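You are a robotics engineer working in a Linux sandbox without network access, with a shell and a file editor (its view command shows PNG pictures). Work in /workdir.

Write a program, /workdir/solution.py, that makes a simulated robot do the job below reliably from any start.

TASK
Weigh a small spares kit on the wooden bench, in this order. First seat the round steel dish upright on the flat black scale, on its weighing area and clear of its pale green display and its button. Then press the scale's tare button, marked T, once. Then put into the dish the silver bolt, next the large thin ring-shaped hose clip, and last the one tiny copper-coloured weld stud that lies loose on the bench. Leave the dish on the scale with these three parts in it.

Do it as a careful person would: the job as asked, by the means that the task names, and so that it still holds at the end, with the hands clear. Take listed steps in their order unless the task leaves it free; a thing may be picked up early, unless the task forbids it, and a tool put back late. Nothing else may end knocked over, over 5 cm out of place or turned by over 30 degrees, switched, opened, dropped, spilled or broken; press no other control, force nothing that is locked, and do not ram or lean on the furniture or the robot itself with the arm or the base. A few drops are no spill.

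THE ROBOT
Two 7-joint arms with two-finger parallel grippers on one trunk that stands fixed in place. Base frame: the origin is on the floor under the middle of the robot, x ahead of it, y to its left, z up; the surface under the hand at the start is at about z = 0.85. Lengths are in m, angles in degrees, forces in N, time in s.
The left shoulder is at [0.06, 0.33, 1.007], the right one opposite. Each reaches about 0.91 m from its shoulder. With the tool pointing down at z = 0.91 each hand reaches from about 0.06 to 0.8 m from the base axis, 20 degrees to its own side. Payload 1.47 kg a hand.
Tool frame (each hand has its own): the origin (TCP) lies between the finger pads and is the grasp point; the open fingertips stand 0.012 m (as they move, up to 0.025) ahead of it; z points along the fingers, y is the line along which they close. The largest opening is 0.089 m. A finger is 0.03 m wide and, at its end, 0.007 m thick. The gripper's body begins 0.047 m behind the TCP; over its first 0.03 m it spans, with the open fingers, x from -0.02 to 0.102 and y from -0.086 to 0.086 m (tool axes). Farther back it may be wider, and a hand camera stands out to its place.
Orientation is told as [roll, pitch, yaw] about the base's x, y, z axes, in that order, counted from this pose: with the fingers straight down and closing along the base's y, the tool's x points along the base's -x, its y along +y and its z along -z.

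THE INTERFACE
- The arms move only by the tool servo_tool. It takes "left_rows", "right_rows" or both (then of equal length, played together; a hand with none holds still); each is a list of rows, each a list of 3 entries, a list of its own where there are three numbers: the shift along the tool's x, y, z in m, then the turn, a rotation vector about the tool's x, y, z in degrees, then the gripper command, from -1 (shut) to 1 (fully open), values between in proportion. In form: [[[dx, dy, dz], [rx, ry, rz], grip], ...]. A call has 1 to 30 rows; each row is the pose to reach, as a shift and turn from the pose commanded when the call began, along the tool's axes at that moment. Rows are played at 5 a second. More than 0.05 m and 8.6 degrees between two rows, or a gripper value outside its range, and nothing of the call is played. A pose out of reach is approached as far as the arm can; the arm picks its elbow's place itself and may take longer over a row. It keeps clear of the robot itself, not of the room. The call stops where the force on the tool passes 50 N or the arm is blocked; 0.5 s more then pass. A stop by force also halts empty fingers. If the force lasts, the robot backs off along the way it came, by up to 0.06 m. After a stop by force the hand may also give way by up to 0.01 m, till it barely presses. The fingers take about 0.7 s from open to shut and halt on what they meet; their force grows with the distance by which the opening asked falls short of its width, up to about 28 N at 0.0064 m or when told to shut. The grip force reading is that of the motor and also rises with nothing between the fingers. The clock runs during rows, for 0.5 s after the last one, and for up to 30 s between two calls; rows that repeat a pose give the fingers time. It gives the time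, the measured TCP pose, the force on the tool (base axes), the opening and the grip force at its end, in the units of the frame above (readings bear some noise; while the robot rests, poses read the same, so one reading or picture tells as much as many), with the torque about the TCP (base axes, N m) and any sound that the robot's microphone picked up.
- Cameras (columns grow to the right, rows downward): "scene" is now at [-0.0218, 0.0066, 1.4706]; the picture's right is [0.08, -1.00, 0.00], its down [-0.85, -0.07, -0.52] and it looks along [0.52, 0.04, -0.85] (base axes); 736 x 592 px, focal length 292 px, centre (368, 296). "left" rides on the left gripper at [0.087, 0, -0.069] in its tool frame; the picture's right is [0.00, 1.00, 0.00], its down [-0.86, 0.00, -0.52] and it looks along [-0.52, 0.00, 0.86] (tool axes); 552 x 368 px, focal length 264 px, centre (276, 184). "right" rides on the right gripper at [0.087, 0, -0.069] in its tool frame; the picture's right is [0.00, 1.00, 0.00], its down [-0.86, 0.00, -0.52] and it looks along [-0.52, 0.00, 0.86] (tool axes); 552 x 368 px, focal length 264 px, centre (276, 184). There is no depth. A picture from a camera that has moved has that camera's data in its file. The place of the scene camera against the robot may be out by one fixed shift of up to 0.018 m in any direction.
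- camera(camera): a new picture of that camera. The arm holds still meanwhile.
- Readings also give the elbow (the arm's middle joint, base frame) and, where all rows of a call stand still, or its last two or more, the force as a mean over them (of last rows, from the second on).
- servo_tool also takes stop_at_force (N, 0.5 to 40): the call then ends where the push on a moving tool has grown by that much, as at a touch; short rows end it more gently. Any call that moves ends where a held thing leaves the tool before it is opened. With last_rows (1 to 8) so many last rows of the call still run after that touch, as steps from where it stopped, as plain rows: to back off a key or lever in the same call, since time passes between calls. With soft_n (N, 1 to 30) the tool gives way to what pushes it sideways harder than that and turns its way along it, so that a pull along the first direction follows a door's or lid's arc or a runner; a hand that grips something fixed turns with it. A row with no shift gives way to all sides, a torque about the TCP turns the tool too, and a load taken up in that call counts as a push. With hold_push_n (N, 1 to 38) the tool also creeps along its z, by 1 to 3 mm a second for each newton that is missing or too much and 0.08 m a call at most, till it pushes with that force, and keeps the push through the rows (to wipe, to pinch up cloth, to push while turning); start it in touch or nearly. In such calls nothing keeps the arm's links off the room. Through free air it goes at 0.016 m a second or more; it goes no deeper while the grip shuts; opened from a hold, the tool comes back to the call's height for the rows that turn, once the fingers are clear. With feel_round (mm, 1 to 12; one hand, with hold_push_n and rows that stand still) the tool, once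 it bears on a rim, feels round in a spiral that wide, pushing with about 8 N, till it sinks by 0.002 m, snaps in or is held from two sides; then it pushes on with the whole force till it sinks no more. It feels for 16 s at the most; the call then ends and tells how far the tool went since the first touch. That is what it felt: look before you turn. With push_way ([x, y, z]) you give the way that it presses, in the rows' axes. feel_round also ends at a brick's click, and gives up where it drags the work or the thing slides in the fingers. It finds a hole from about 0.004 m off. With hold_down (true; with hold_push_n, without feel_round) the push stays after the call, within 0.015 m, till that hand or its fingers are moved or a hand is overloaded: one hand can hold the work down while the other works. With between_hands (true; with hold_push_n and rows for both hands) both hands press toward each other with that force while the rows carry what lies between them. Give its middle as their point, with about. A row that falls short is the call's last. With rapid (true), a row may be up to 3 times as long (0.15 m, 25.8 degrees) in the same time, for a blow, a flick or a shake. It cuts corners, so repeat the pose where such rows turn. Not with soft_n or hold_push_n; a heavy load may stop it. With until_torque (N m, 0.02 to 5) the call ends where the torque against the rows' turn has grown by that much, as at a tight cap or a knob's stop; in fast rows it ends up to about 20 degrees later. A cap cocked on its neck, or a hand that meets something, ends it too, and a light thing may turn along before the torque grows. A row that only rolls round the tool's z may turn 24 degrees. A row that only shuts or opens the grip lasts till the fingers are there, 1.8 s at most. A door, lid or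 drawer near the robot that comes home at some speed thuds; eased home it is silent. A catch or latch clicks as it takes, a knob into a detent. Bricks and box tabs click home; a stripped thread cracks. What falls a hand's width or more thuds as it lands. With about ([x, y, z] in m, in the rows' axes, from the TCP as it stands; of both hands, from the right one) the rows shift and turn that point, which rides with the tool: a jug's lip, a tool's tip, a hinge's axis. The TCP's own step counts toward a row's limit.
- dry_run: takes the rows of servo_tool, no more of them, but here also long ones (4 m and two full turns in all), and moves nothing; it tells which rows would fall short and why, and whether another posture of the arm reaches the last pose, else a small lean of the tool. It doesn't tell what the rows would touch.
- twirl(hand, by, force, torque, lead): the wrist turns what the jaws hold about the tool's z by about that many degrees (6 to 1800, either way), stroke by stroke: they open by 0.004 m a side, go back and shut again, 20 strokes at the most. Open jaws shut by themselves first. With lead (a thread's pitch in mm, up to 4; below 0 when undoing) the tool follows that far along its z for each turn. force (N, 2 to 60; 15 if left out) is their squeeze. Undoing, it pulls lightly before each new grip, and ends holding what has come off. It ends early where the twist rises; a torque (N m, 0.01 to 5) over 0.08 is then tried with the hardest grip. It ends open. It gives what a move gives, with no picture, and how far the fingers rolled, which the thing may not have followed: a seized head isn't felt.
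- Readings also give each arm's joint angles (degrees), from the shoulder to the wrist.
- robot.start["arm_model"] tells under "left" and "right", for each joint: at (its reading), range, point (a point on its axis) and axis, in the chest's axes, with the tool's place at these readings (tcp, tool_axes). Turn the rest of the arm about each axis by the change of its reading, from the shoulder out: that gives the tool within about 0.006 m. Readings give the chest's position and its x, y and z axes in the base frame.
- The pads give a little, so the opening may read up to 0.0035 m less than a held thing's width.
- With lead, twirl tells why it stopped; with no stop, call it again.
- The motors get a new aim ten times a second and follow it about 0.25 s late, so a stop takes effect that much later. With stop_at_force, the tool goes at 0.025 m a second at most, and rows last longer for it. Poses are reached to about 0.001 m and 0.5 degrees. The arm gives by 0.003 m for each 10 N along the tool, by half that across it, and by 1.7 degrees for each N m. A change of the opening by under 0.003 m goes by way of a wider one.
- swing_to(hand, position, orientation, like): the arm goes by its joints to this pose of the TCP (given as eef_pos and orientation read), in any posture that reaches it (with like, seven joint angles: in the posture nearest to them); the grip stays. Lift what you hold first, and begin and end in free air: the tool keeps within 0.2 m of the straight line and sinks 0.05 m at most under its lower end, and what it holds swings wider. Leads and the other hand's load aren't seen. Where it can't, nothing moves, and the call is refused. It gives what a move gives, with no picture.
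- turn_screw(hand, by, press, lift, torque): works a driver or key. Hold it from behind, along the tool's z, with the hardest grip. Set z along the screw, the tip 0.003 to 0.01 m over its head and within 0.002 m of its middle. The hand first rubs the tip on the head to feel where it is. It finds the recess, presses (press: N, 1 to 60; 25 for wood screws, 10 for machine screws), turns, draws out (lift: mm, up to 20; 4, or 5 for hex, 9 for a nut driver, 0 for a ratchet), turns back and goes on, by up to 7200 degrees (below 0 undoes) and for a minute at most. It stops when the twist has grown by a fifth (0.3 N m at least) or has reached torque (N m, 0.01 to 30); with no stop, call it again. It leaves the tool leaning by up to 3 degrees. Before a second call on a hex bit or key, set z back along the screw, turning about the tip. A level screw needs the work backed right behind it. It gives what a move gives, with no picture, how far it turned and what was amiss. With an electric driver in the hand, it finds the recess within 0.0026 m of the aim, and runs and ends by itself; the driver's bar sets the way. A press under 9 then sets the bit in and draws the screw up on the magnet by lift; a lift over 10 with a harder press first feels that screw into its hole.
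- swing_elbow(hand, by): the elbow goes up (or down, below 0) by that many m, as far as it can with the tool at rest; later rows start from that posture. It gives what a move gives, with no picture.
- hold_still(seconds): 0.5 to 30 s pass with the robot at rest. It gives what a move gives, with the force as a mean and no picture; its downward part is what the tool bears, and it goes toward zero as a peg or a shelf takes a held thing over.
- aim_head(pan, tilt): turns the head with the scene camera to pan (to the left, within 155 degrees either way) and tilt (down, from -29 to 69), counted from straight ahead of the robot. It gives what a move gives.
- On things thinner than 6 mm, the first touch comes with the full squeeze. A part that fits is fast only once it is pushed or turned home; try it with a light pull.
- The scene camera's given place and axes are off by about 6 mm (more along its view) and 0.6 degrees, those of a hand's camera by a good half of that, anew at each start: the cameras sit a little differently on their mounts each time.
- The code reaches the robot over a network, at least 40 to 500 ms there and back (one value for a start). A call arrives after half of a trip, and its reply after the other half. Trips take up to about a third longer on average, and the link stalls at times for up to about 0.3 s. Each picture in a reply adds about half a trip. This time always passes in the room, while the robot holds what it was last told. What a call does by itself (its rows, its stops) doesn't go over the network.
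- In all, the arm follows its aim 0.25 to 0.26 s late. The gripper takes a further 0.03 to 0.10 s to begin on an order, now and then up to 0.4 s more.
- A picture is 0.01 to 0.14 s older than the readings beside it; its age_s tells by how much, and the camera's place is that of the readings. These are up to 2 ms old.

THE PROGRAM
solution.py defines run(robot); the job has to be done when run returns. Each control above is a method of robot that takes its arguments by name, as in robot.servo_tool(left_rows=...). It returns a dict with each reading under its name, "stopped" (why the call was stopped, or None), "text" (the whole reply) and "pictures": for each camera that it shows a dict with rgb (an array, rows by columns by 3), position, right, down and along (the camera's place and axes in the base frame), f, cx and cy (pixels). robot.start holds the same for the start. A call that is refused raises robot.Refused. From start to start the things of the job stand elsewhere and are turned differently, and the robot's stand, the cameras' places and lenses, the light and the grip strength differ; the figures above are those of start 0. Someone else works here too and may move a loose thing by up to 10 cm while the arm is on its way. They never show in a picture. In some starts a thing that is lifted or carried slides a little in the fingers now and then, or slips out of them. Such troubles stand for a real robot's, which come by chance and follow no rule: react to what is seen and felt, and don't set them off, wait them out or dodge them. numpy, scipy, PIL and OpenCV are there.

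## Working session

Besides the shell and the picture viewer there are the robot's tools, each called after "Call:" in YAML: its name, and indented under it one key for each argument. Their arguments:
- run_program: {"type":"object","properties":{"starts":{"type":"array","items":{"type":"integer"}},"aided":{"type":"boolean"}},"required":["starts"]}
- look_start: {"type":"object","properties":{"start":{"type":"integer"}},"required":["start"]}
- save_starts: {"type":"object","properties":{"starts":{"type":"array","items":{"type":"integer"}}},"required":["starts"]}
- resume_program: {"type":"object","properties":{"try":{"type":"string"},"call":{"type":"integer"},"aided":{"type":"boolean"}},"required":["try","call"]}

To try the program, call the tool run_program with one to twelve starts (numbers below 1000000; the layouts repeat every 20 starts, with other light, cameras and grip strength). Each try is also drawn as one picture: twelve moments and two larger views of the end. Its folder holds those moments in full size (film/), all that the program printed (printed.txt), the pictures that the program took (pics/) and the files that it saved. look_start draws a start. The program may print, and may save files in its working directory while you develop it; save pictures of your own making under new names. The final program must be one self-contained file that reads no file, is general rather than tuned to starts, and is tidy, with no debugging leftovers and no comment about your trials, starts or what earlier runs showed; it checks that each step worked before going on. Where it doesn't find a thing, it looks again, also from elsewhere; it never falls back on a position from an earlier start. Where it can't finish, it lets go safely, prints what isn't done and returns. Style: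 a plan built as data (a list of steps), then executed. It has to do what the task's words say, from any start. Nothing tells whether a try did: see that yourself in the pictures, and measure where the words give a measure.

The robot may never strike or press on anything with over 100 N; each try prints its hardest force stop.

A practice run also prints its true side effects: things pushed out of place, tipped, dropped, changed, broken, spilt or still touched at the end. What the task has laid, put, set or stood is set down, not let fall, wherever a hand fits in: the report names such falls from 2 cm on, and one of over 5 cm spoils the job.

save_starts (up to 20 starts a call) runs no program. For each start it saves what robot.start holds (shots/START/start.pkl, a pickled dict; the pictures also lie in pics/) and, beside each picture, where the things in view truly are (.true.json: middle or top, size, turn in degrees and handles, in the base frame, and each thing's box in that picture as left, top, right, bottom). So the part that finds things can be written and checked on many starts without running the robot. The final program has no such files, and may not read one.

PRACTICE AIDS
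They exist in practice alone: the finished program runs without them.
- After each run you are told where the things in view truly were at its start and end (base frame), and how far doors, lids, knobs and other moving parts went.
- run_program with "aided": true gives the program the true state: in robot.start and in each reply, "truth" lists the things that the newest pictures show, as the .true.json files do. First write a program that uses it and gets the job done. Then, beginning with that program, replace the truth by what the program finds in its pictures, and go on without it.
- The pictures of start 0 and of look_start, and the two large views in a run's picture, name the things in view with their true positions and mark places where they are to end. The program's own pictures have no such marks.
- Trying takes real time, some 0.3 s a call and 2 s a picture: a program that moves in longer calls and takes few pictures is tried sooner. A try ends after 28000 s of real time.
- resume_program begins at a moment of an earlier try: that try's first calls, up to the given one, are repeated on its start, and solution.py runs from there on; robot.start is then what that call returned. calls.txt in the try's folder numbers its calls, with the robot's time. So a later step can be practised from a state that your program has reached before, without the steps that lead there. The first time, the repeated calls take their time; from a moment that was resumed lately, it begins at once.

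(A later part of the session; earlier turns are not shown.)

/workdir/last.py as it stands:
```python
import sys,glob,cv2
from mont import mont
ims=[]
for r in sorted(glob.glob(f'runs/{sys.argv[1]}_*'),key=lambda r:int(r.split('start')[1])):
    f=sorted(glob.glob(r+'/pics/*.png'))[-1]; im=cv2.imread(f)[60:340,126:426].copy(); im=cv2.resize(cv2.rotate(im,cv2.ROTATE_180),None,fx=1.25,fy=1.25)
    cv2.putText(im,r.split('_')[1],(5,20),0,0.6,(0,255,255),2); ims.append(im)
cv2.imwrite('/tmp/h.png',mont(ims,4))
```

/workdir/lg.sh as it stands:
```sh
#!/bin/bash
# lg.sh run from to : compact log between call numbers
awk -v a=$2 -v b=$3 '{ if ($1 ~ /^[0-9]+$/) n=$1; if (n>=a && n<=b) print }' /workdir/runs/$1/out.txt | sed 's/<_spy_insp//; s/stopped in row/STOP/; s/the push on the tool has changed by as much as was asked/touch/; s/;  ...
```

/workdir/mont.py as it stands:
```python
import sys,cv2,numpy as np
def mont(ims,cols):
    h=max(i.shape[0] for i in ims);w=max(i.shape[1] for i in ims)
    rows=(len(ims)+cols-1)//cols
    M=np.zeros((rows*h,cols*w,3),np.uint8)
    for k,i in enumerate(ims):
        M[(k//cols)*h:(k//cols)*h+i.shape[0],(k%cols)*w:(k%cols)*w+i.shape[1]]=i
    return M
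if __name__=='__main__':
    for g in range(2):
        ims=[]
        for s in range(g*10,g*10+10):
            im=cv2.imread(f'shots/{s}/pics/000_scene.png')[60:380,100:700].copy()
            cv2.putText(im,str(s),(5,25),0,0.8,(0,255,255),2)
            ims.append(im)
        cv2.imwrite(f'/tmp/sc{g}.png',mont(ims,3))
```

```bash
cd /workdir && python3 last.py 021; echo == 46; awk '/FAULT hose/{f=1} f' runs/021_start46/out.txt | grep -vE "^[0-9]+ [0-9.]+ " | cut -c1-150 | head -24; echo == 40;  awk '/FAULT weld/{f=1} f' runs/021_start40/out.txt | grep -E "FAULT|TRACE|PLAN|truth|^put" | cut -c1-140 | head -14; echo == 57; awk '/FAULT hose/{f=1} f' runs/021_start57/out.txt | grep -E "FAULT|TRACE|PLAN|truth|^put|SCALE|grip<pick" | cut -c1-140 | head -48; echo == 52; grep -E "truth.*scale|FAULT" runs/021_start52/out.txt
```

```text
== 46
     FAULT hose clip [-0.014  0.065]
     truth 149 hose clip [0.584, 0.044, 0.895] -> [0.719, 0.103, 0.856] -21.0 0
put the hose clip into the dish: it slipped out of the fingers
153 pic 35 right look_from<look_at<inspect_scale
     find scale 0.03 [([0.611, -0.092], 0, 0.97, 0.85)]
     SCALE [ 0.6113 -0.0924] 0.0 42 g offset 0.0031 0.84
155 pic 36 right look_from<look_at<awkward_grips:hose clip
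     find hose clip 0.14 [([0.72, 0.109], 250, 0.94, 0.85)]
159 pic 37 left look_from<look_at<close_looks:hose clip
     find hose clip 0.14 [([0.721, 0.109], 248, 0.89, 0.85)]
162 DRY right hand would fall short: row 1 (row 1: the arm is stretched; short by 0.01 m and 1.0 degrees; another posture of the arm reaches the last 
     PLAN 4 left [ 0.721  0.109  0.85  67.5    3.794 -1.269] 0.042 0.066 cpu 0.7
166 pic 38 left look_again<pick_up<add_part:hose clip
     find hose clip 0.02 [([0.72, 0.109], 252, 0.87, 0.85)]
     truth 171 hose clip [0.718, 0.103, 0.856] -> [0.718, 0.103, 0.893] -19.0 0
     truth 172 hose clip [0.718, 0.103, 0.893] -> [0.725, -0.085, 0.924] -66.0 22
     truth 173 hose clip [0.725, -0.085, 0.924] -> [0.725, -0.083, 0.892] -67.0 11
     truth 175 hose clip [0.725, -0.084, 0.893] -> [0.727, -0.083, 0.888] -65.0 0
178 pic 39 left look_from<look_at<inspect_scale
     find scale 0.03 []
180 pic 40 left look_from<look_at<close_looks:scale
     find scale 0.14 []
182 pic 41 left look_from<look_at<close_looks:scale
     find scale 0.14 []
== 40
     FAULT weld stud [-0.044 -0.12 ]
     truth 167 weld stud [0.424, -0.186, 0.892] -> [0.543, -0.222, 0.853] -124.0 150
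put the weld stud into the dish: it slipped out of the fingers
     TRACE weld stud (array([ 0.541, -0.222]), array([ 0.101, -0.183]), 0.85, 86, array([0.009, 0.012]))
     PLAN 12 right [  0.541  -0.214   0.85  -89.874   0.      0.   ] 0.012 0.036 cpu 1.3
put the weld stud into the dish: a finger came down on something
     TRACE weld stud (array([ 0.541, -0.222]), array([ 0.101, -0.183]), 0.85, 80, array([0.008, 0.014]))
     PLAN 12 right [  0.539  -0.214   0.85  -74.778   0.      0.   ] 0.011 0.035 cpu 1.1
put the weld stud into the dish: a finger came down on something
     TRACE weld stud (array([ 0.541, -0.222]), array([ 0.101, -0.182]), 0.85, 83, array([0.009, 0.013]))
     PLAN 12 right [   0.543   -0.214    0.85  -104.954    0.       0.   ] 0.008 0.032 cpu 1.3
put the weld stud into the dish: a finger came down on something
     TRACE weld stud (array([ 0.541, -0.221]), array([ 0.101, -0.182]), 0.85, 69, array([0.008, 0.012]))
     PLAN 12 right [  0.541  -0.213   0.85  -89.808   0.      0.   ] 0.008 0.032 cpu 1.3
== 57
     FAULT hose clip [-0.017 -0.062]
     truth 149 hose clip [0.389, -0.27, 0.896] -> [0.561, -0.163, 0.855] -67.0 175
put the hose clip into the dish: it slipped out of the fingers
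     SCALE [ 0.4959 -0.0404] -0.4 42 g offset 0.0064 0.73
     PLAN 4 right [  0.553  -0.164   0.85  -75.      0.      0.   ] 0.049 0.073 cpu 0.4
     truth 167 hose clip [0.561, -0.163, 0.855] -> [0.555, -0.164, 0.855] -74.0 178
167 333.4 right _fault_play<grip<pick_up:hose clip [0.555, -0.1636, 0.8739] [0, 0, -75] w 0.049 gf 27.6 F [0.0, -0.1, 1.1] [-23, 22, 45, 112
     truth 168 hose clip [0.555, -0.164, 0.855] -> [0.466, -0.144, 0.855] 155.0 175
put the hose clip into the dish: it slipped out of the fingers
     SCALE [ 0.4956 -0.0408] -0.5 42 g offset 0.008 0.88
     TRACE hose clip (array([ 0.479, -0.147]), array([-0.016, -0.107]), 0.85, 385, array([0.031, 0.047]))
     PLAN 12 right [   0.479   -0.147    0.85  -105.534    0.       0.   ] 0.026 0.05 cpu 1.4
182 363.9 right _fault_play<grip<pick_up:hose clip [0.4779, -0.1465, 0.8853] [0, 0, -106] w 0.0 gf 21.2 F [-1.2, 0.3, -0.1] [-33, 6, 57, 127
put the hose clip into the dish: the fingers did not close on the hose clip
     SCALE [ 0.4955 -0.0417] -1.1 42 g offset 0.0102 0.9
     TRACE hose clip (array([ 0.479, -0.147]), array([-0.015, -0.106]), 0.85, 427, array([0.034, 0.048]))
     PLAN 12 right [   0.479   -0.147    0.85  -121.052    0.       0.   ] 0.032 0.056 cpu 1.2
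196 393.2 right _fault_play<grip<pick_up:hose clip [0.4783, -0.1474, 0.8846] [0, 0, -121] w 0.0 gf 22.3 F [-0.3, -1.3, 0.3] [-36, 7, 61, 127
put the hose clip into the dish: the fingers did not close on the hose clip
     SCALE [ 0.496  -0.0405] -0.3 42 g offset 0.0069 0.73
     TRACE hose clip (array([ 0.477, -0.15 ]), array([-0.019, -0.109]), 0.85, 423, array([0.035, 0.042]))
     PLAN 12 right [   0.47    -0.154    0.85  -150.302    0.       0.   ] 0.031 0.055 cpu 1.2
     truth 210 hose clip [0.468, -0.143, 0.855] -> [0.468, -0.138, 0.855] 155.0 178
210 422.4 right _fault_play<grip<pick_up:hose clip [0.4712, -0.1537, 0.8865] [0, 0, -150] w 0.0 gf 22.1 F [-1.4, -1.0, 6.2] [-35, 3, 58, 129
put the hose clip into the dish: the fingers did not close on the hose clip
     SCALE [ 0.4955 -0.041 ] -0.4 42 g offset 0.0075 0.89
     TRACE hose clip (array([ 0.479, -0.147]), array([-0.016, -0.106]), 0.85, 373, array([0.033, 0.039]))
     PLAN 12 right [  0.479  -0.147   0.85  -90.416   0.      0.   ] 0.038 0.062 cpu 1.2
     truth 225 hose clip [0.468, -0.138, 0.855] -> [0.477, -0.139, 0.855] 155.0 176
225 453.3 right _fault_play<grip<pick_up:hose clip [0.4784, -0.147, 0.8751] [0, 0, -90] w 0.041 gf 27.0 F [-0.8, 0.1, -0.4] [-39, 10, 64, 12
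     truth 226 steel parts dish [0.606, -0.033, 0.889] -> [0.607, -0.025, 0.9] -173.0 11
     truth 226 bolt [0.576, -0.038, 0.888] -> [0.577, -0.026, 0.9] 94.0 117
     truth 226 hose clip [0.477, -0.139, 0.855] -> [0.478, -0.138, 0.893] 160.0 160
     truth 226 parts scale [0.583, -0.04, 0.859] -> [0.584, -0.037, 0.873] -90.0 11
     truth 227 steel parts dish [0.607, -0.025, 0.9] -> [0.605, -0.028, 0.889] -175.0 0
     truth 227 bolt [0.577, -0.026, 0.9] -> [0.577, -0.003, 0.888] 90.0 119
     truth 227 hose clip [0.478, -0.138, 0.893] -> [0.602, -0.049, 0.928] -130.0 159
     truth 227 parts scale [0.584, -0.037, 0.873] -> [0.582, -0.039, 0.859] -91.0 0
     truth 228 hose clip [0.602, -0.049, 0.928] -> [0.612, -0.027, 0.928] -129.0 159
     truth 229 hose clip [0.612, -0.027, 0.928] -> [0.612, -0.026, 0.893] -129.0 159
     truth 231 hose clip [0.612, -0.026, 0.894] -> [0.613, -0.026, 0.886] -130.0 175
     SCALE [ 0.4938 -0.0387] -2.2 60 g offset 0.0124 0.88
     PLAN 2 right [  0.349  -0.121   0.85  -34.75    0.      0.   ] 0.006 0.03 cpu 0.2
252 505.7 right _fault_play<grip<pick_up:weld stud [0.3506, -0.1206, 0.8752] [0, 0, -35] w 0.0058 gf 26.8 F [0.5, -1.2, 0.2] [0, -17, 35, 14
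     truth 253 weld stud [0.352, -0.122, 0.853] -> [0.349, -0.121, 0.892] 143.0 5
     FAULT weld stud [-0.183 -0.113]
     truth 254 weld stud [0.349, -0.121, 0.892] -> [0.416, -0.166, 0.853] -27.0 169
put the weld stud into the dish: it slipped out of the fingers
== 52
     FAULT dish [-0.085  0.118]
     FAULT bolt [-0.033  0.022]
     FAULT hose clip [-0.192 -0.121]
     FAULT weld stud [-0.137  0.12 ]
```

View /tmp/h.png

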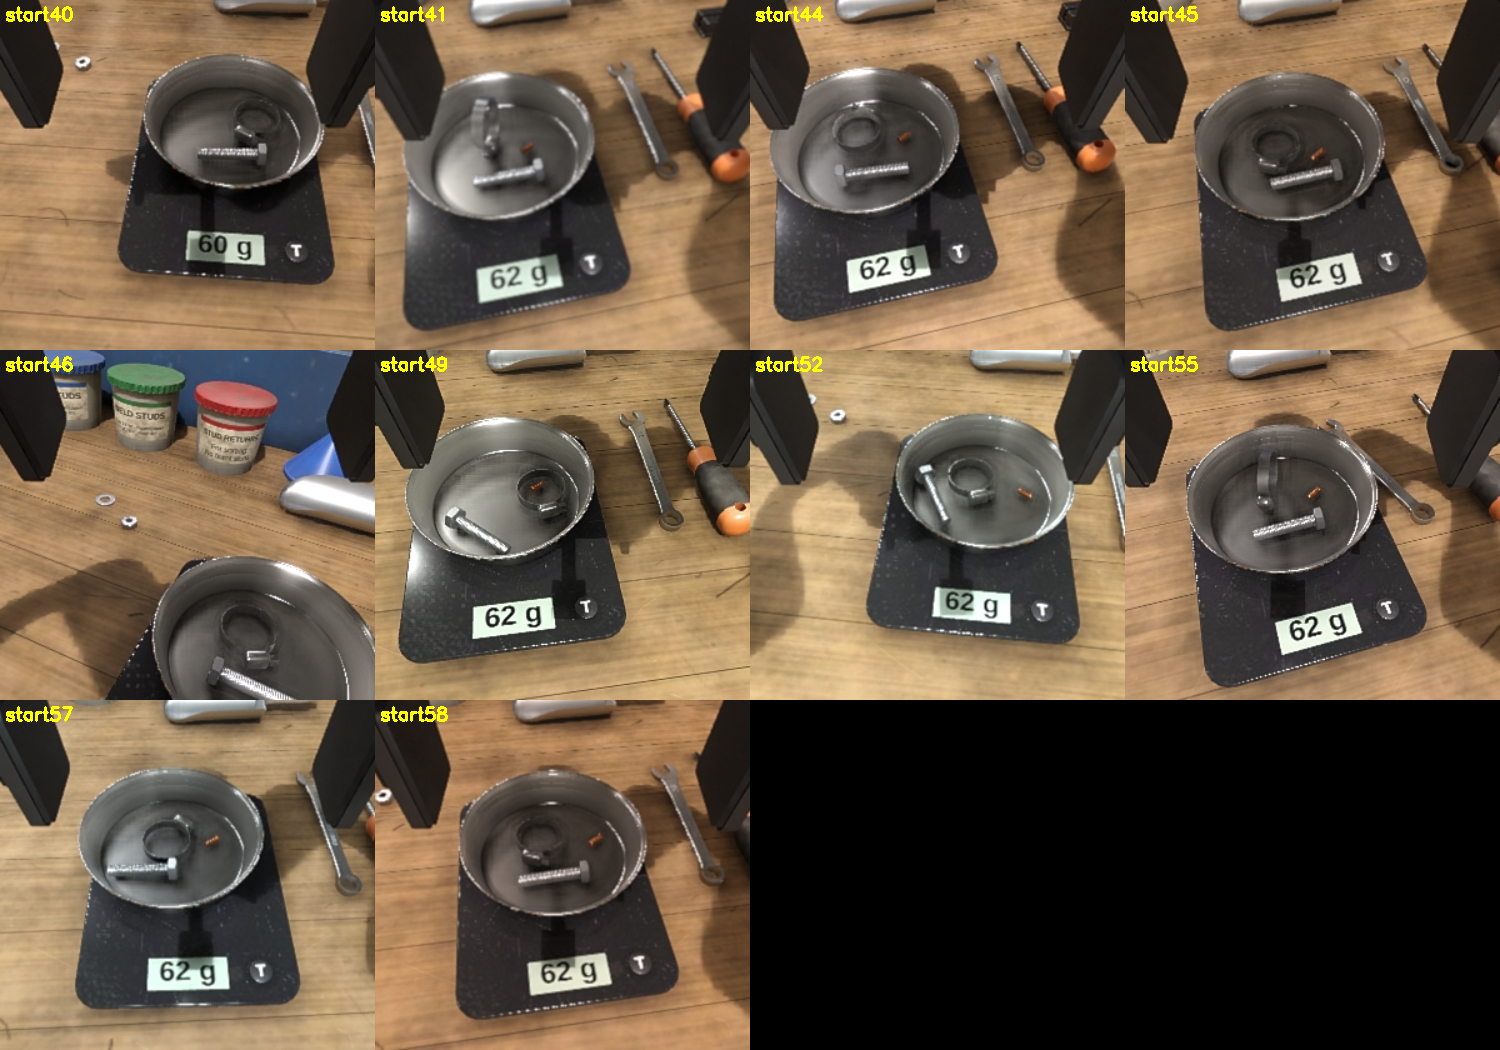

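```bash
cd /workdir && ./lg.sh 021_start46 157 196 270 | grep -v "truth\|find" | sed 's/_fault_play<//; s/ gf [0-9.]*//' ; awk '/FAULT hose/{f=1} f' runs/021_start57/out.txt | grep "find hose clip 0.14" | head -8
```

```text
157 321.2 right raise_elbow<park<use:hose clip [0.4001, -0.4492, 1.0922] [0, 0, -64] w 0.0889 F [-0.5, -0.5, 0.2] [-34, -23, 11, 119, 4, 84, -139] right hand out of reach, approached as far as the arm can: row 1
158 324.8 left move<travel:hose clip [0.6973, 0.1057, 1.0415] [-7, -10, 17] w 0.089 F [-0.2, -0.3, -0.3] [23, 32, -6, 64, 4, 72, -146]
159 pic 37 left look_from<look_at<close_looks:hose clip
160 330.0 left move<travel:hose clip [0.3981, 0.4469, 1.0958] [0, 0, 64] w 0.089 F [-0.1, -0.2, 0.0] [9, -26, -22, 119, -9, 85, -125]
161 330.9 left raise_elbow<park<use:hose clip [0.3985, 0.4467, 1.0957] [0, 0, 64] w 0.089 F [0.2, -0.3, -0.4] [9, -26, -22, 119, -9, 85, -125] left hand out of reach, approached as far as the arm can: row 1
162 DRY right hand would fall short: row 1 (row 1: the arm is stretched; short by 0.01 m and 1.0 degrees; another posture of the arm reaches the last pose)
     PLAN 4 left [ 0.721  0.109  0.85  67.5    3.794 -1.269] 0.042 0.066 cpu 0.7
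164 335.1 left move<travel:hose clip [0.7155, 0.1132, 1.0404] [-14, -1, 68] w 0.0661 F [-0.3, -1.2, 0.6] [22, 35, -7, 61, 4, 71, -96]
165 341.8 left feel<descend:hose clip [0.7196, 0.1096, 0.9087] [-4, 0, 67] w 0.0661 F [0.2, 0.8, 0.1] [21, 48, -5, 58, 4, 71, -96]
166 pic 38 left look_again<pick_up<add_part:hose clip
167 343.5 left move<pick_up:hose clip [0.7179, 0.1087, 0.8986] [-4, 0, 68] w 0.0661 F [0.6, 0.3, -0.5] [22, 47, -5, 60, 4, 69, -95]
168 346.5 left feel<pick_up:hose clip [0.7192, 0.1094, 0.8725] [-4, 0, 67] w 0.0661 F [0.6, -0.2, 1.1] [21, 49, -5, 62, 4, 66, -96] STOP 11 (left hand): the force on the tool changed by as much as was asked; the commanded pose now lies on the row's li
169 347.3 left move<pick_up:hose clip [0.7189, 0.1095, 0.877] [-4, 0, 67] w 0.0661 F [-0.2, -1.2, 0.0] [21, 48, -5, 62, 4, 66, -96]
170 349.1 left grip<pick_up:hose clip [0.7191, 0.1095, 0.8773] [-4, 0, 67] w 0.0425 F [0.4, 0.2, -0.5] [21, 48, -5, 62, 4, 66, -96]
171 350.6 left move<add_part:hose clip [0.7186, 0.1103, 0.914] [-6, 0, 67] w 0.0425 F [-0.5, 0.5, -0.5] [21, 45, -4, 62, 4, 67, -96]
172 353.7 left move<add_part:hose clip [0.722, -0.0825, 0.946] [-9, -23, 22] w 0.0425 F [-0.8, -0.6, -1.1] [36, 57, 0, 42, -16, 62, -119]
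173 357.1 left feel<add_part:hose clip [0.7226, -0.0805, 0.9132] [-9, -23, 22] w 0.0421 F [0.5, 0.0, 1.0] [35, 56, 0, 48, -16, 56, -118] STOP 13 (left hand): the force on the tool changed by as much as was asked; the commanded pose now lies on the ro
174 357.9 left move<add_part:hose clip [0.7223, -0.0816, 0.914] [-9, -23, 22] w 0.0421 F [-0.7, -0.7, 0.5] [35, 57, 0, 48, -16, 57, -118]
175 359.0 left grip<let_go:hose clip [0.7224, -0.0815, 0.9141] [-9, -23, 22] w 0.052 F [-1.0, 1.3, -0.2] [35, 57, 0, 48, -16, 57, -118]
176 360.4 left move<let_go:hose clip [0.7018, -0.0812, 0.9602] [-9, -23, 22] w 0.052 F [-0.1, -0.9, 0.9] [36, 49, 0, 53, -17, 59, -117]
177 363.3 left move<travel [0.6867, -0.0529, 1.0451] [-9, -21, 24] w 0.0888 F [0.1, 0.3, 1.1] [34, 71, -31, -3, 18, 93, -125] left hand out of reach, approached as far as the arm can: row 5 (row 5: joint 4 at its end (1 is at the shoulder); short by 0
178 pic 39 left look_from<look_at<inspect_scale
179 364.6 left move<travel:scale [0.6856, -0.0512, 1.0443] [-9, -21, 24] w 0.0888 F [0.3, 0.7, -0.5] [33, 71, -31, -4, 19, 94, -125] left hand out of reach, approached as far as the arm can: row 1 (row 1: joint 4 at its end (1 is at the shoulder); sho
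180 pic 40 left look_from<look_at<close_looks:scale
181 365.9 left move<travel:scale [0.6854, -0.0488, 1.0458] [-9, -20, 25] w 0.0888 F [0.1, 0.3, -0.1] [33, 71, -31, -3, 19, 94, -125] left hand out of reach, approached as far as the arm can: row 1 (row 1: joint 4 at its end (1 is at the shoulder); sho
182 pic 41 left look_from<look_at<close_looks:scale
183 367.2 left move<travel:scale [0.6852, -0.0477, 1.046] [-9, -20, 25] w 0.0888 F [-0.9, 0.1, 0.1] [33, 71, -31, -4, 19, 94, -125] left hand out of reach, approached as far as the arm can: row 1 (row 1: joint 4 at its end (1 is at the shoulder); shor
184 pic 42 left look_from<look_at<close_looks:scale
185 369.8 left move<travel:scale [0.683, -0.0469, 1.0468] [-8, -20, 25] w 0.0888 F [0.5, 0.1, -0.6] [33, 71, -30, -4, 19, 95, -125] left hand out of reach, approached as far as the arm can: row 1 (row 1: joint 4 at its end (1 is at the shoulder); shor
186 pic 43 left look_from<look_at<leads:scale
187 371.1 left move<travel:scale [0.6749, -0.0504, 1.0489] [-7, -20, 23] w 0.0888 F [-0.2, -0.2, 0.2] [34, 70, -30, -4, 18, 96, -125] left hand out of reach, approached as far as the arm can: row 1 (row 1: joint 4 at its end (1 is at the shoulder); sh
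188 pic 44 left look_from<look_at<leads:scale
189 372.5 left move<travel:scale [0.6742, -0.0489, 1.05] [-7, -19, 23] w 0.0888 F [-0.6, 0.9, 0.3] [34, 70, -30, -3, 19, 96, -126] left hand out of reach, approached as far as the arm can: row 1 (row 1: joint 4 at its end (1 is at the shoulder); short
190 pic 45 left look_from<look_at<leads:scale
191 373.9 left move<travel:scale [0.6736, -0.0468, 1.0495] [-7, -19, 24] w 0.0888 F [-0.5, -0.4, 0.1] [34, 70, -30, -4, 19, 97, -125] left hand out of reach, approached as far as the arm can: row 1 (row 1: joint 4 at its end (1 is at the shoulder); sh
192 pic 46 left look_from<look_at<leads:scale
193 375.2 left move<travel:scale [0.6712, -0.044, 1.0519] [-7, -18, 24] w 0.0888 F [-0.5, -0.1, 0.2] [33, 70, -30, -4, 19, 98, -125] left hand out of reach, approached as far as the arm can: row 1 (row 1: joint 4 at its end (1 is at the shoulder); sho
194 pic 47 left look_from<look_at<leads:scale
195 376.6 left move<travel:scale [0.6706, -0.0418, 1.0527] [-6, -18, 24] w 0.0888 F [0.6, 0.2, 0.7] [34, 69, -30, -3, 19, 98, -126] left hand out of reach, approached as far as the arm can: row 1 (row 1: joint 4 at its end (1 is at the shoulder); shor
196 pic 48 left look_from<look_at<leads:scale
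     find hose clip 0.14 [([0.553, -0.164], 15, 0.85, 0.85), ([0.564, -0.243], 0, 0.63, 0.85)]
     find hose clip 0.14 [([0.553, -0.164], 15, 0.74, 0.85), ([0.567, -0.247], 355, 0.71, 0.85)]
     find hose clip 0.14 [([0.465, -0.139], 245, 0.84, 0.85), ([0.565, -0.246], 0, 0.68, 0.85)]
     find hose clip 0.14 [([0.467, -0.141], 242, 0.79, 0.85)]
     find hose clip 0.14 [([0.467, -0.14], 242, 0.77, 0.85)]
     find hose clip 0.14 [([0.467, -0.136], 240, 0.74, 0.85)]
```

```bash
cd /workdir; cat build.sh buildf.sh; cat dev/p1_head.py dev/p3_motion.py
```

```text
#!/bin/bash
cd /workdir; cat dev/p1_head.py dev/p2_vision.py dev/p3_motion.py dev/p4_job.py > dev/final.py
if [ "$1" = final ]; then cp dev/final.py solution.py; else cat dev/final.py dev/spy.py > solution.py; fi
python3 -c "import solution" && wc -l solution.py
#!/bin/bash
cd /workdir; ./build.sh >/dev/null; echo "SEED=$1; FAULTS=$2" >> solution.py; cat dev/fault.py >> solution.py; python3 -c "import solution" && echo ok
"""Weigh a spares kit: seat the dish on the scale, tare, then add the bolt, the hose clip and the weld stud.

Lengths are in m and angles in degrees, in the robot's base frame. Things are found in the hand
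cameras' pictures, by laying a picture flat on the plane of the thing and matching its shape there.
"""
from collections import deque, namedtuple
from contextlib import suppress
from copy import copy
from itertools import cycle, product

import cv2
import numpy as np
from scipy.spatial.transform import Rotation

BENCH = 0.85
WORK_AREA = np.array([[0.24, -0.56], [0.84, 0.50]])

# The scale's own frame has its origin in the middle of the display and x toward the weighing area.
SCALE_TOP = BENCH + 0.018
BUTTON_TOP = SCALE_TOP + 0.003
PAN, BUTTON = np.array([0.104, 0.0]), np.array([0.0, -0.055])
DISPLAY_HALF = np.array([0.0125, 0.0305])

DISH_RADIUS, DISH_HEIGHT, DISH_FLOOR = 0.0735, 0.042, 0.014
DISH_WALL_SLOPE = 21.0
CLIP_RADIUS = 0.0205

FULL_OPENING = 0.089
FINGER_HALF_WIDTH = 0.015


# ---------------------------------------------------------------- geometry

def unit(angle):
    return np.array([np.cos(np.radians(angle)), np.sin(np.radians(angle))])


def bearing(vector):
    return np.degrees(np.arctan2(vector[1], vector[0]))


def wrap(angle, period=360.0):
    return (angle + period / 2) % period - period / 2


def distance(a, b):
    return float(np.hypot(a[0] - b[0], a[1] - b[1]))


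def ramp(values, low, high):
    return np.clip((values - low) / (high - low), 0, 1)


def box(a, b, half, centre=(0.0, 0.0), corner=0.0):
    """Signed distance of the points (a, b) from a rounded rectangle, negative inside."""
    da, db = np.abs(a - centre[0]) - half[0] + corner, np.abs(b - centre[1]) - half[1] + corner
    return np.hypot(np.maximum(da, 0), np.maximum(db, 0)) + np.minimum(np.maximum(da, db), 0) - corner


def scale_outline(a, b):
    """Signed distance from the scale's outline, in the scale's frame."""
    return box(a, b, (0.110, 0.084), (0.086, 0.0), corner=0.020)


def fingertip_reach(opening):
    """How far the fingertips stand ahead of the TCP."""
    return float(np.interp(opening, [0.0, 0.02, 0.04, 0.06, 0.075, FULL_OPENING],
                           [0.0243, 0.0254, 0.0242, 0.0211, 0.0172, 0.0122]))


class Sighting(namedtuple("Sighting", "xy yaw score base")):
    """Where a thing was seen, how it is turned, how well it matched and the height it stands on."""

    def point(self, local):
        return self.xy + local[0] * unit(self.yaw) + local[1] * unit(self.yaw + 90)

    def local(self, x, y):
        dx, dy = x - self.xy[0], y - self.xy[1]
        cos, sin = unit(self.yaw)
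        return cos * dx + sin * dy, cos * dy - sin * dx


# ---------------------------------------------------------------- the hands

# A pose is [x, y, z, yaw, lean x, lean y]: the place of the shut fingers' tips, the hand's turn about
# the vertical, and how far the fingers lean toward x and y. At yaw 0 they close along y.

NOSE = fingertip_reach(0.0)
WRIST = NOSE + 0.247
TOOL_DOWN = np.diag([-1.0, 1.0, -1.0])
TRANSIT, LOOKOUT = BENCH + 0.168, BENCH + 0.22
LONGEST_STRETCH, EASY_STRETCH = 0.69, 0.47
EMPTY_WIDTH = 0.0015


class Setback(Exception):
    """Something did not go as planned; the step may be tried again."""


def pose(xy, z, yaw, lean=(0.0, 0.0)):
    return np.array([xy[0], xy[1], z, yaw, lean[0], lean[1]], float)


def tool_axes(p):
    turn = Rotation.from_rotvec([p[5], -p[4], 0], degrees=True) * Rotation.from_euler("z", p[3], degrees=True)
    return turn.as_matrix() @ TOOL_DOWN


def raised(p, by):
    return p + [0, 0, by, 0, 0, 0]


def at_height(p, z):
    return raised(p, z - p[2])


def backed(p, by):
    """The pose drawn back along the fingers."""
    return p - np.r_[by * tool_axes(p)[:, 2], 0, 0, 0]


class Hand:
    """One arm with its gripper and camera."""

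    def __init__(self, robot, name, side):
        self.robot, self.name, self.side = robot, name, side
        self.shoulder = np.array([0.06, 0.33 * side, 1.007])
        self.opening, self.holding = FULL_OPENING, False
        self.camera_shift = np.zeros(3)
        # The yaw is counted on through whole turns, as the wrist's last joint is.
        place, joints = robot.start[f"{name}_eef_pos"], robot.start[f"{name}_joint angles"]
        self.pose = pose(place, place[2], self.yaw_at(place, joints[6] + 180))
        self.update(robot.start)

    def update(self, reading):
        tool = Rotation.from_euler("xyz", reading[f"{self.name}_orientation"], degrees=True).as_matrix() @ TOOL_DOWN
        lean = np.degrees(np.arccos(np.clip(-tool[2, 2], -1, 1))) * unit(bearing(tool[:, 2]))
        yaw = -bearing(tool_axes(pose((0, 0), 0, 0, lean)).T @ tool[:, 0])
        self.pose = np.r_[reading[f"{self.name}_eef_pos"] + NOSE * tool[:, 2],
                          self.pose[3] + wrap(yaw - self.pose[3]), lean]
        self.width = reading[f"{self.name}_grip_width"]
        self.twisted = abs(reading[f"{self.name}_joint angles"][2]) > 70
        self.heard = reading.get("heard") or ""

    def heading(self, xy):
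        return bearing(np.subtract(xy[:2], self.shoulder[:2]))

    def yaw_at(self, xy, turn):
        """The yaw at which the wrist is turned so far outward from the arm's heading."""
        return self.heading(xy) + self.side * turn

    def yaw_along(self, xy, direction):
        """Of the two yaws along a line, the one well within the wrist's range."""
        middle = self.yaw_at(xy, 118)
        return middle + wrap(direction - middle, 180)

    def stretch(self, p):
        return np.linalg.norm(backed(p, WRIST)[:3] - self.shoulder)

    def strain(self, *poses):
        """A cost for how far poses lie from the middle of the arm's reach."""
        return max(((self.stretch(p) - EASY_STRETCH) / 0.3) ** 4 for p in poses)

    def eased(self, p, toward=None):
        """The pose, leaned outward as far as it takes to bring it within reach."""
        direction = unit(self.heading(p) if toward is None else toward)
        while self.stretch(p) > LONGEST_STRETCH and np.hypot(*p[4:]) < 24:
            p = p + np.r_[0, 0, 0, 0, 2 * direction]
        return p

    def path(self, goals, step, turn=7.5):
        poses, start = [], self.pose
        for goal in goals:
            change = goal - start
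            count = int(max(np.linalg.norm(change[:3]) / step, np.hypot(change[3], np.hypot(*change[4:])) / turn)) + 1
            poses += [start + change * k / count for k in range(1, count + 1)]
            start = goal
        return poses

    def rows(self, poses):
        here, tcp = tool_axes(self.pose), backed(self.pose, NOSE)[:3]
        return {f"{self.name}_rows": [[(here.T @ (backed(p, NOSE)[:3] - tcp)).tolist(),
                                       Rotation.from_matrix(here.T @ tool_axes(p)).as_rotvec(degrees=True).tolist(),
                                       2 * min(self.opening / FULL_OPENING, 1.0) - 1] for p in poses]}

    def call(self, control, **arguments):
        try:
            return control(**arguments)
        except self.robot.Refused as refusal:
            raise Setback(f"a move was refused: {refusal}") from refusal

    def reaches(self, *goals):
        return "every row is in reach" in self.call(self.robot.dry_run, **self.rows(self.path(goals, 1.0, 60)))["text"]

    def play(self, poses, **options):
        """Play rows through the poses, and tell why they stopped early, if they did."""
        reading = self.call(self.robot.servo_tool, **self.rows(poses), **options)
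        self.pose = poses[-1]
        self.update(reading)
        if self.holding and self.width < EMPTY_WIDTH:
            self.holding = False
            raise Setback("it slipped out of the fingers")
        return reading["stopped"]

    def move(self, *goals, step=0.035):
        poses = self.path(goals, step)
        for first in range(0, len(poses), 20):
            chunk = poses[first:first + 20]
            stopped = self.play(chunk)
            miss = self.pose - chunk[-1]
            if stopped or np.linalg.norm(miss[:3]) > 0.01 or np.linalg.norm(miss[3:]) > 3:
                raise Setback(stopped or "the arm fell short of a pose")

    def feel(self, goal, force=3.0):
        """Go gently toward a pose, and tell whether something was touched on the way."""
        step = max(0.003, np.linalg.norm((goal - self.pose)[:3]) / 29)
        return bool(self.play(self.path([goal], step), stop_at_force=force))

    def grip(self, opening):
        self.opening, self.holding = opening, False
        self.play([self.pose])
        self.holding = opening == 0 and self.width >= EMPTY_WIDTH

    def travel(self, goal, opening):
        """Go to a pose at or over the transit height, rising to that height first."""
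        rise = [self.eased(at_height(self.pose, TRANSIT))] if self.pose[2] < TRANSIT - 0.01 else []
        self.opening = opening
        self.move(*rise, self.eased(goal))

    def let_go(self):
        """Open a little and draw the fingers straight out."""
        if self.holding:
            self.grip(self.width + (0.020 if self.width < 0.0045 else 0.010))
        self.move(backed(self.pose, 0.05), step=0.02)

    def withdraw(self):
        """Set down whatever is held, right where it is, and get clear."""
        if self.holding:
            self.feel(at_height(self.pose, BENCH - 0.005))
        if self.pose[2] < TRANSIT - 0.05:
            self.let_go()

    def come_in(self):
        """Ease a hand that starts out past the bench up and toward its shoulder. Tells whether the way was free."""
        if not WORK_AREA[0, 1] < self.pose[1] < WORK_AREA[1, 1]:
            up, inward = max(LOOKOUT + 0.03 - self.pose[2], 0), -0.12 * unit(self.heading(self.pose))
            for shift in ([0, 0, up, 0, 0, 0], [*inward, 0, 0, 0, 0]):
                before = self.pose
                if self.feel(before + shift):
                    self.move(before, step=0.01)
                    return False
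        return True

    def raise_elbow(self):
        """With the elbow at its highest, the shoulder's joints are far from their ends."""
        self.update(self.call(self.robot.swing_elbow, hand=self.name, by=0.2))

    def park(self):
        place = (0.40, 0.45 * self.side)
        if distance(self.pose, place) > 0.02:
            self.travel(pose(place, LOOKOUT, self.yaw_at(place, 45)), FULL_OPENING)
            self.raise_elbow()

    def look(self):
        picture = self.robot.camera(camera=self.name)["pictures"][self.name]
        position = picture["position"] + tool_axes(self.pose) @ self.camera_shift
        return View({**picture, "position": position}, self.width, self, self.pose)
```

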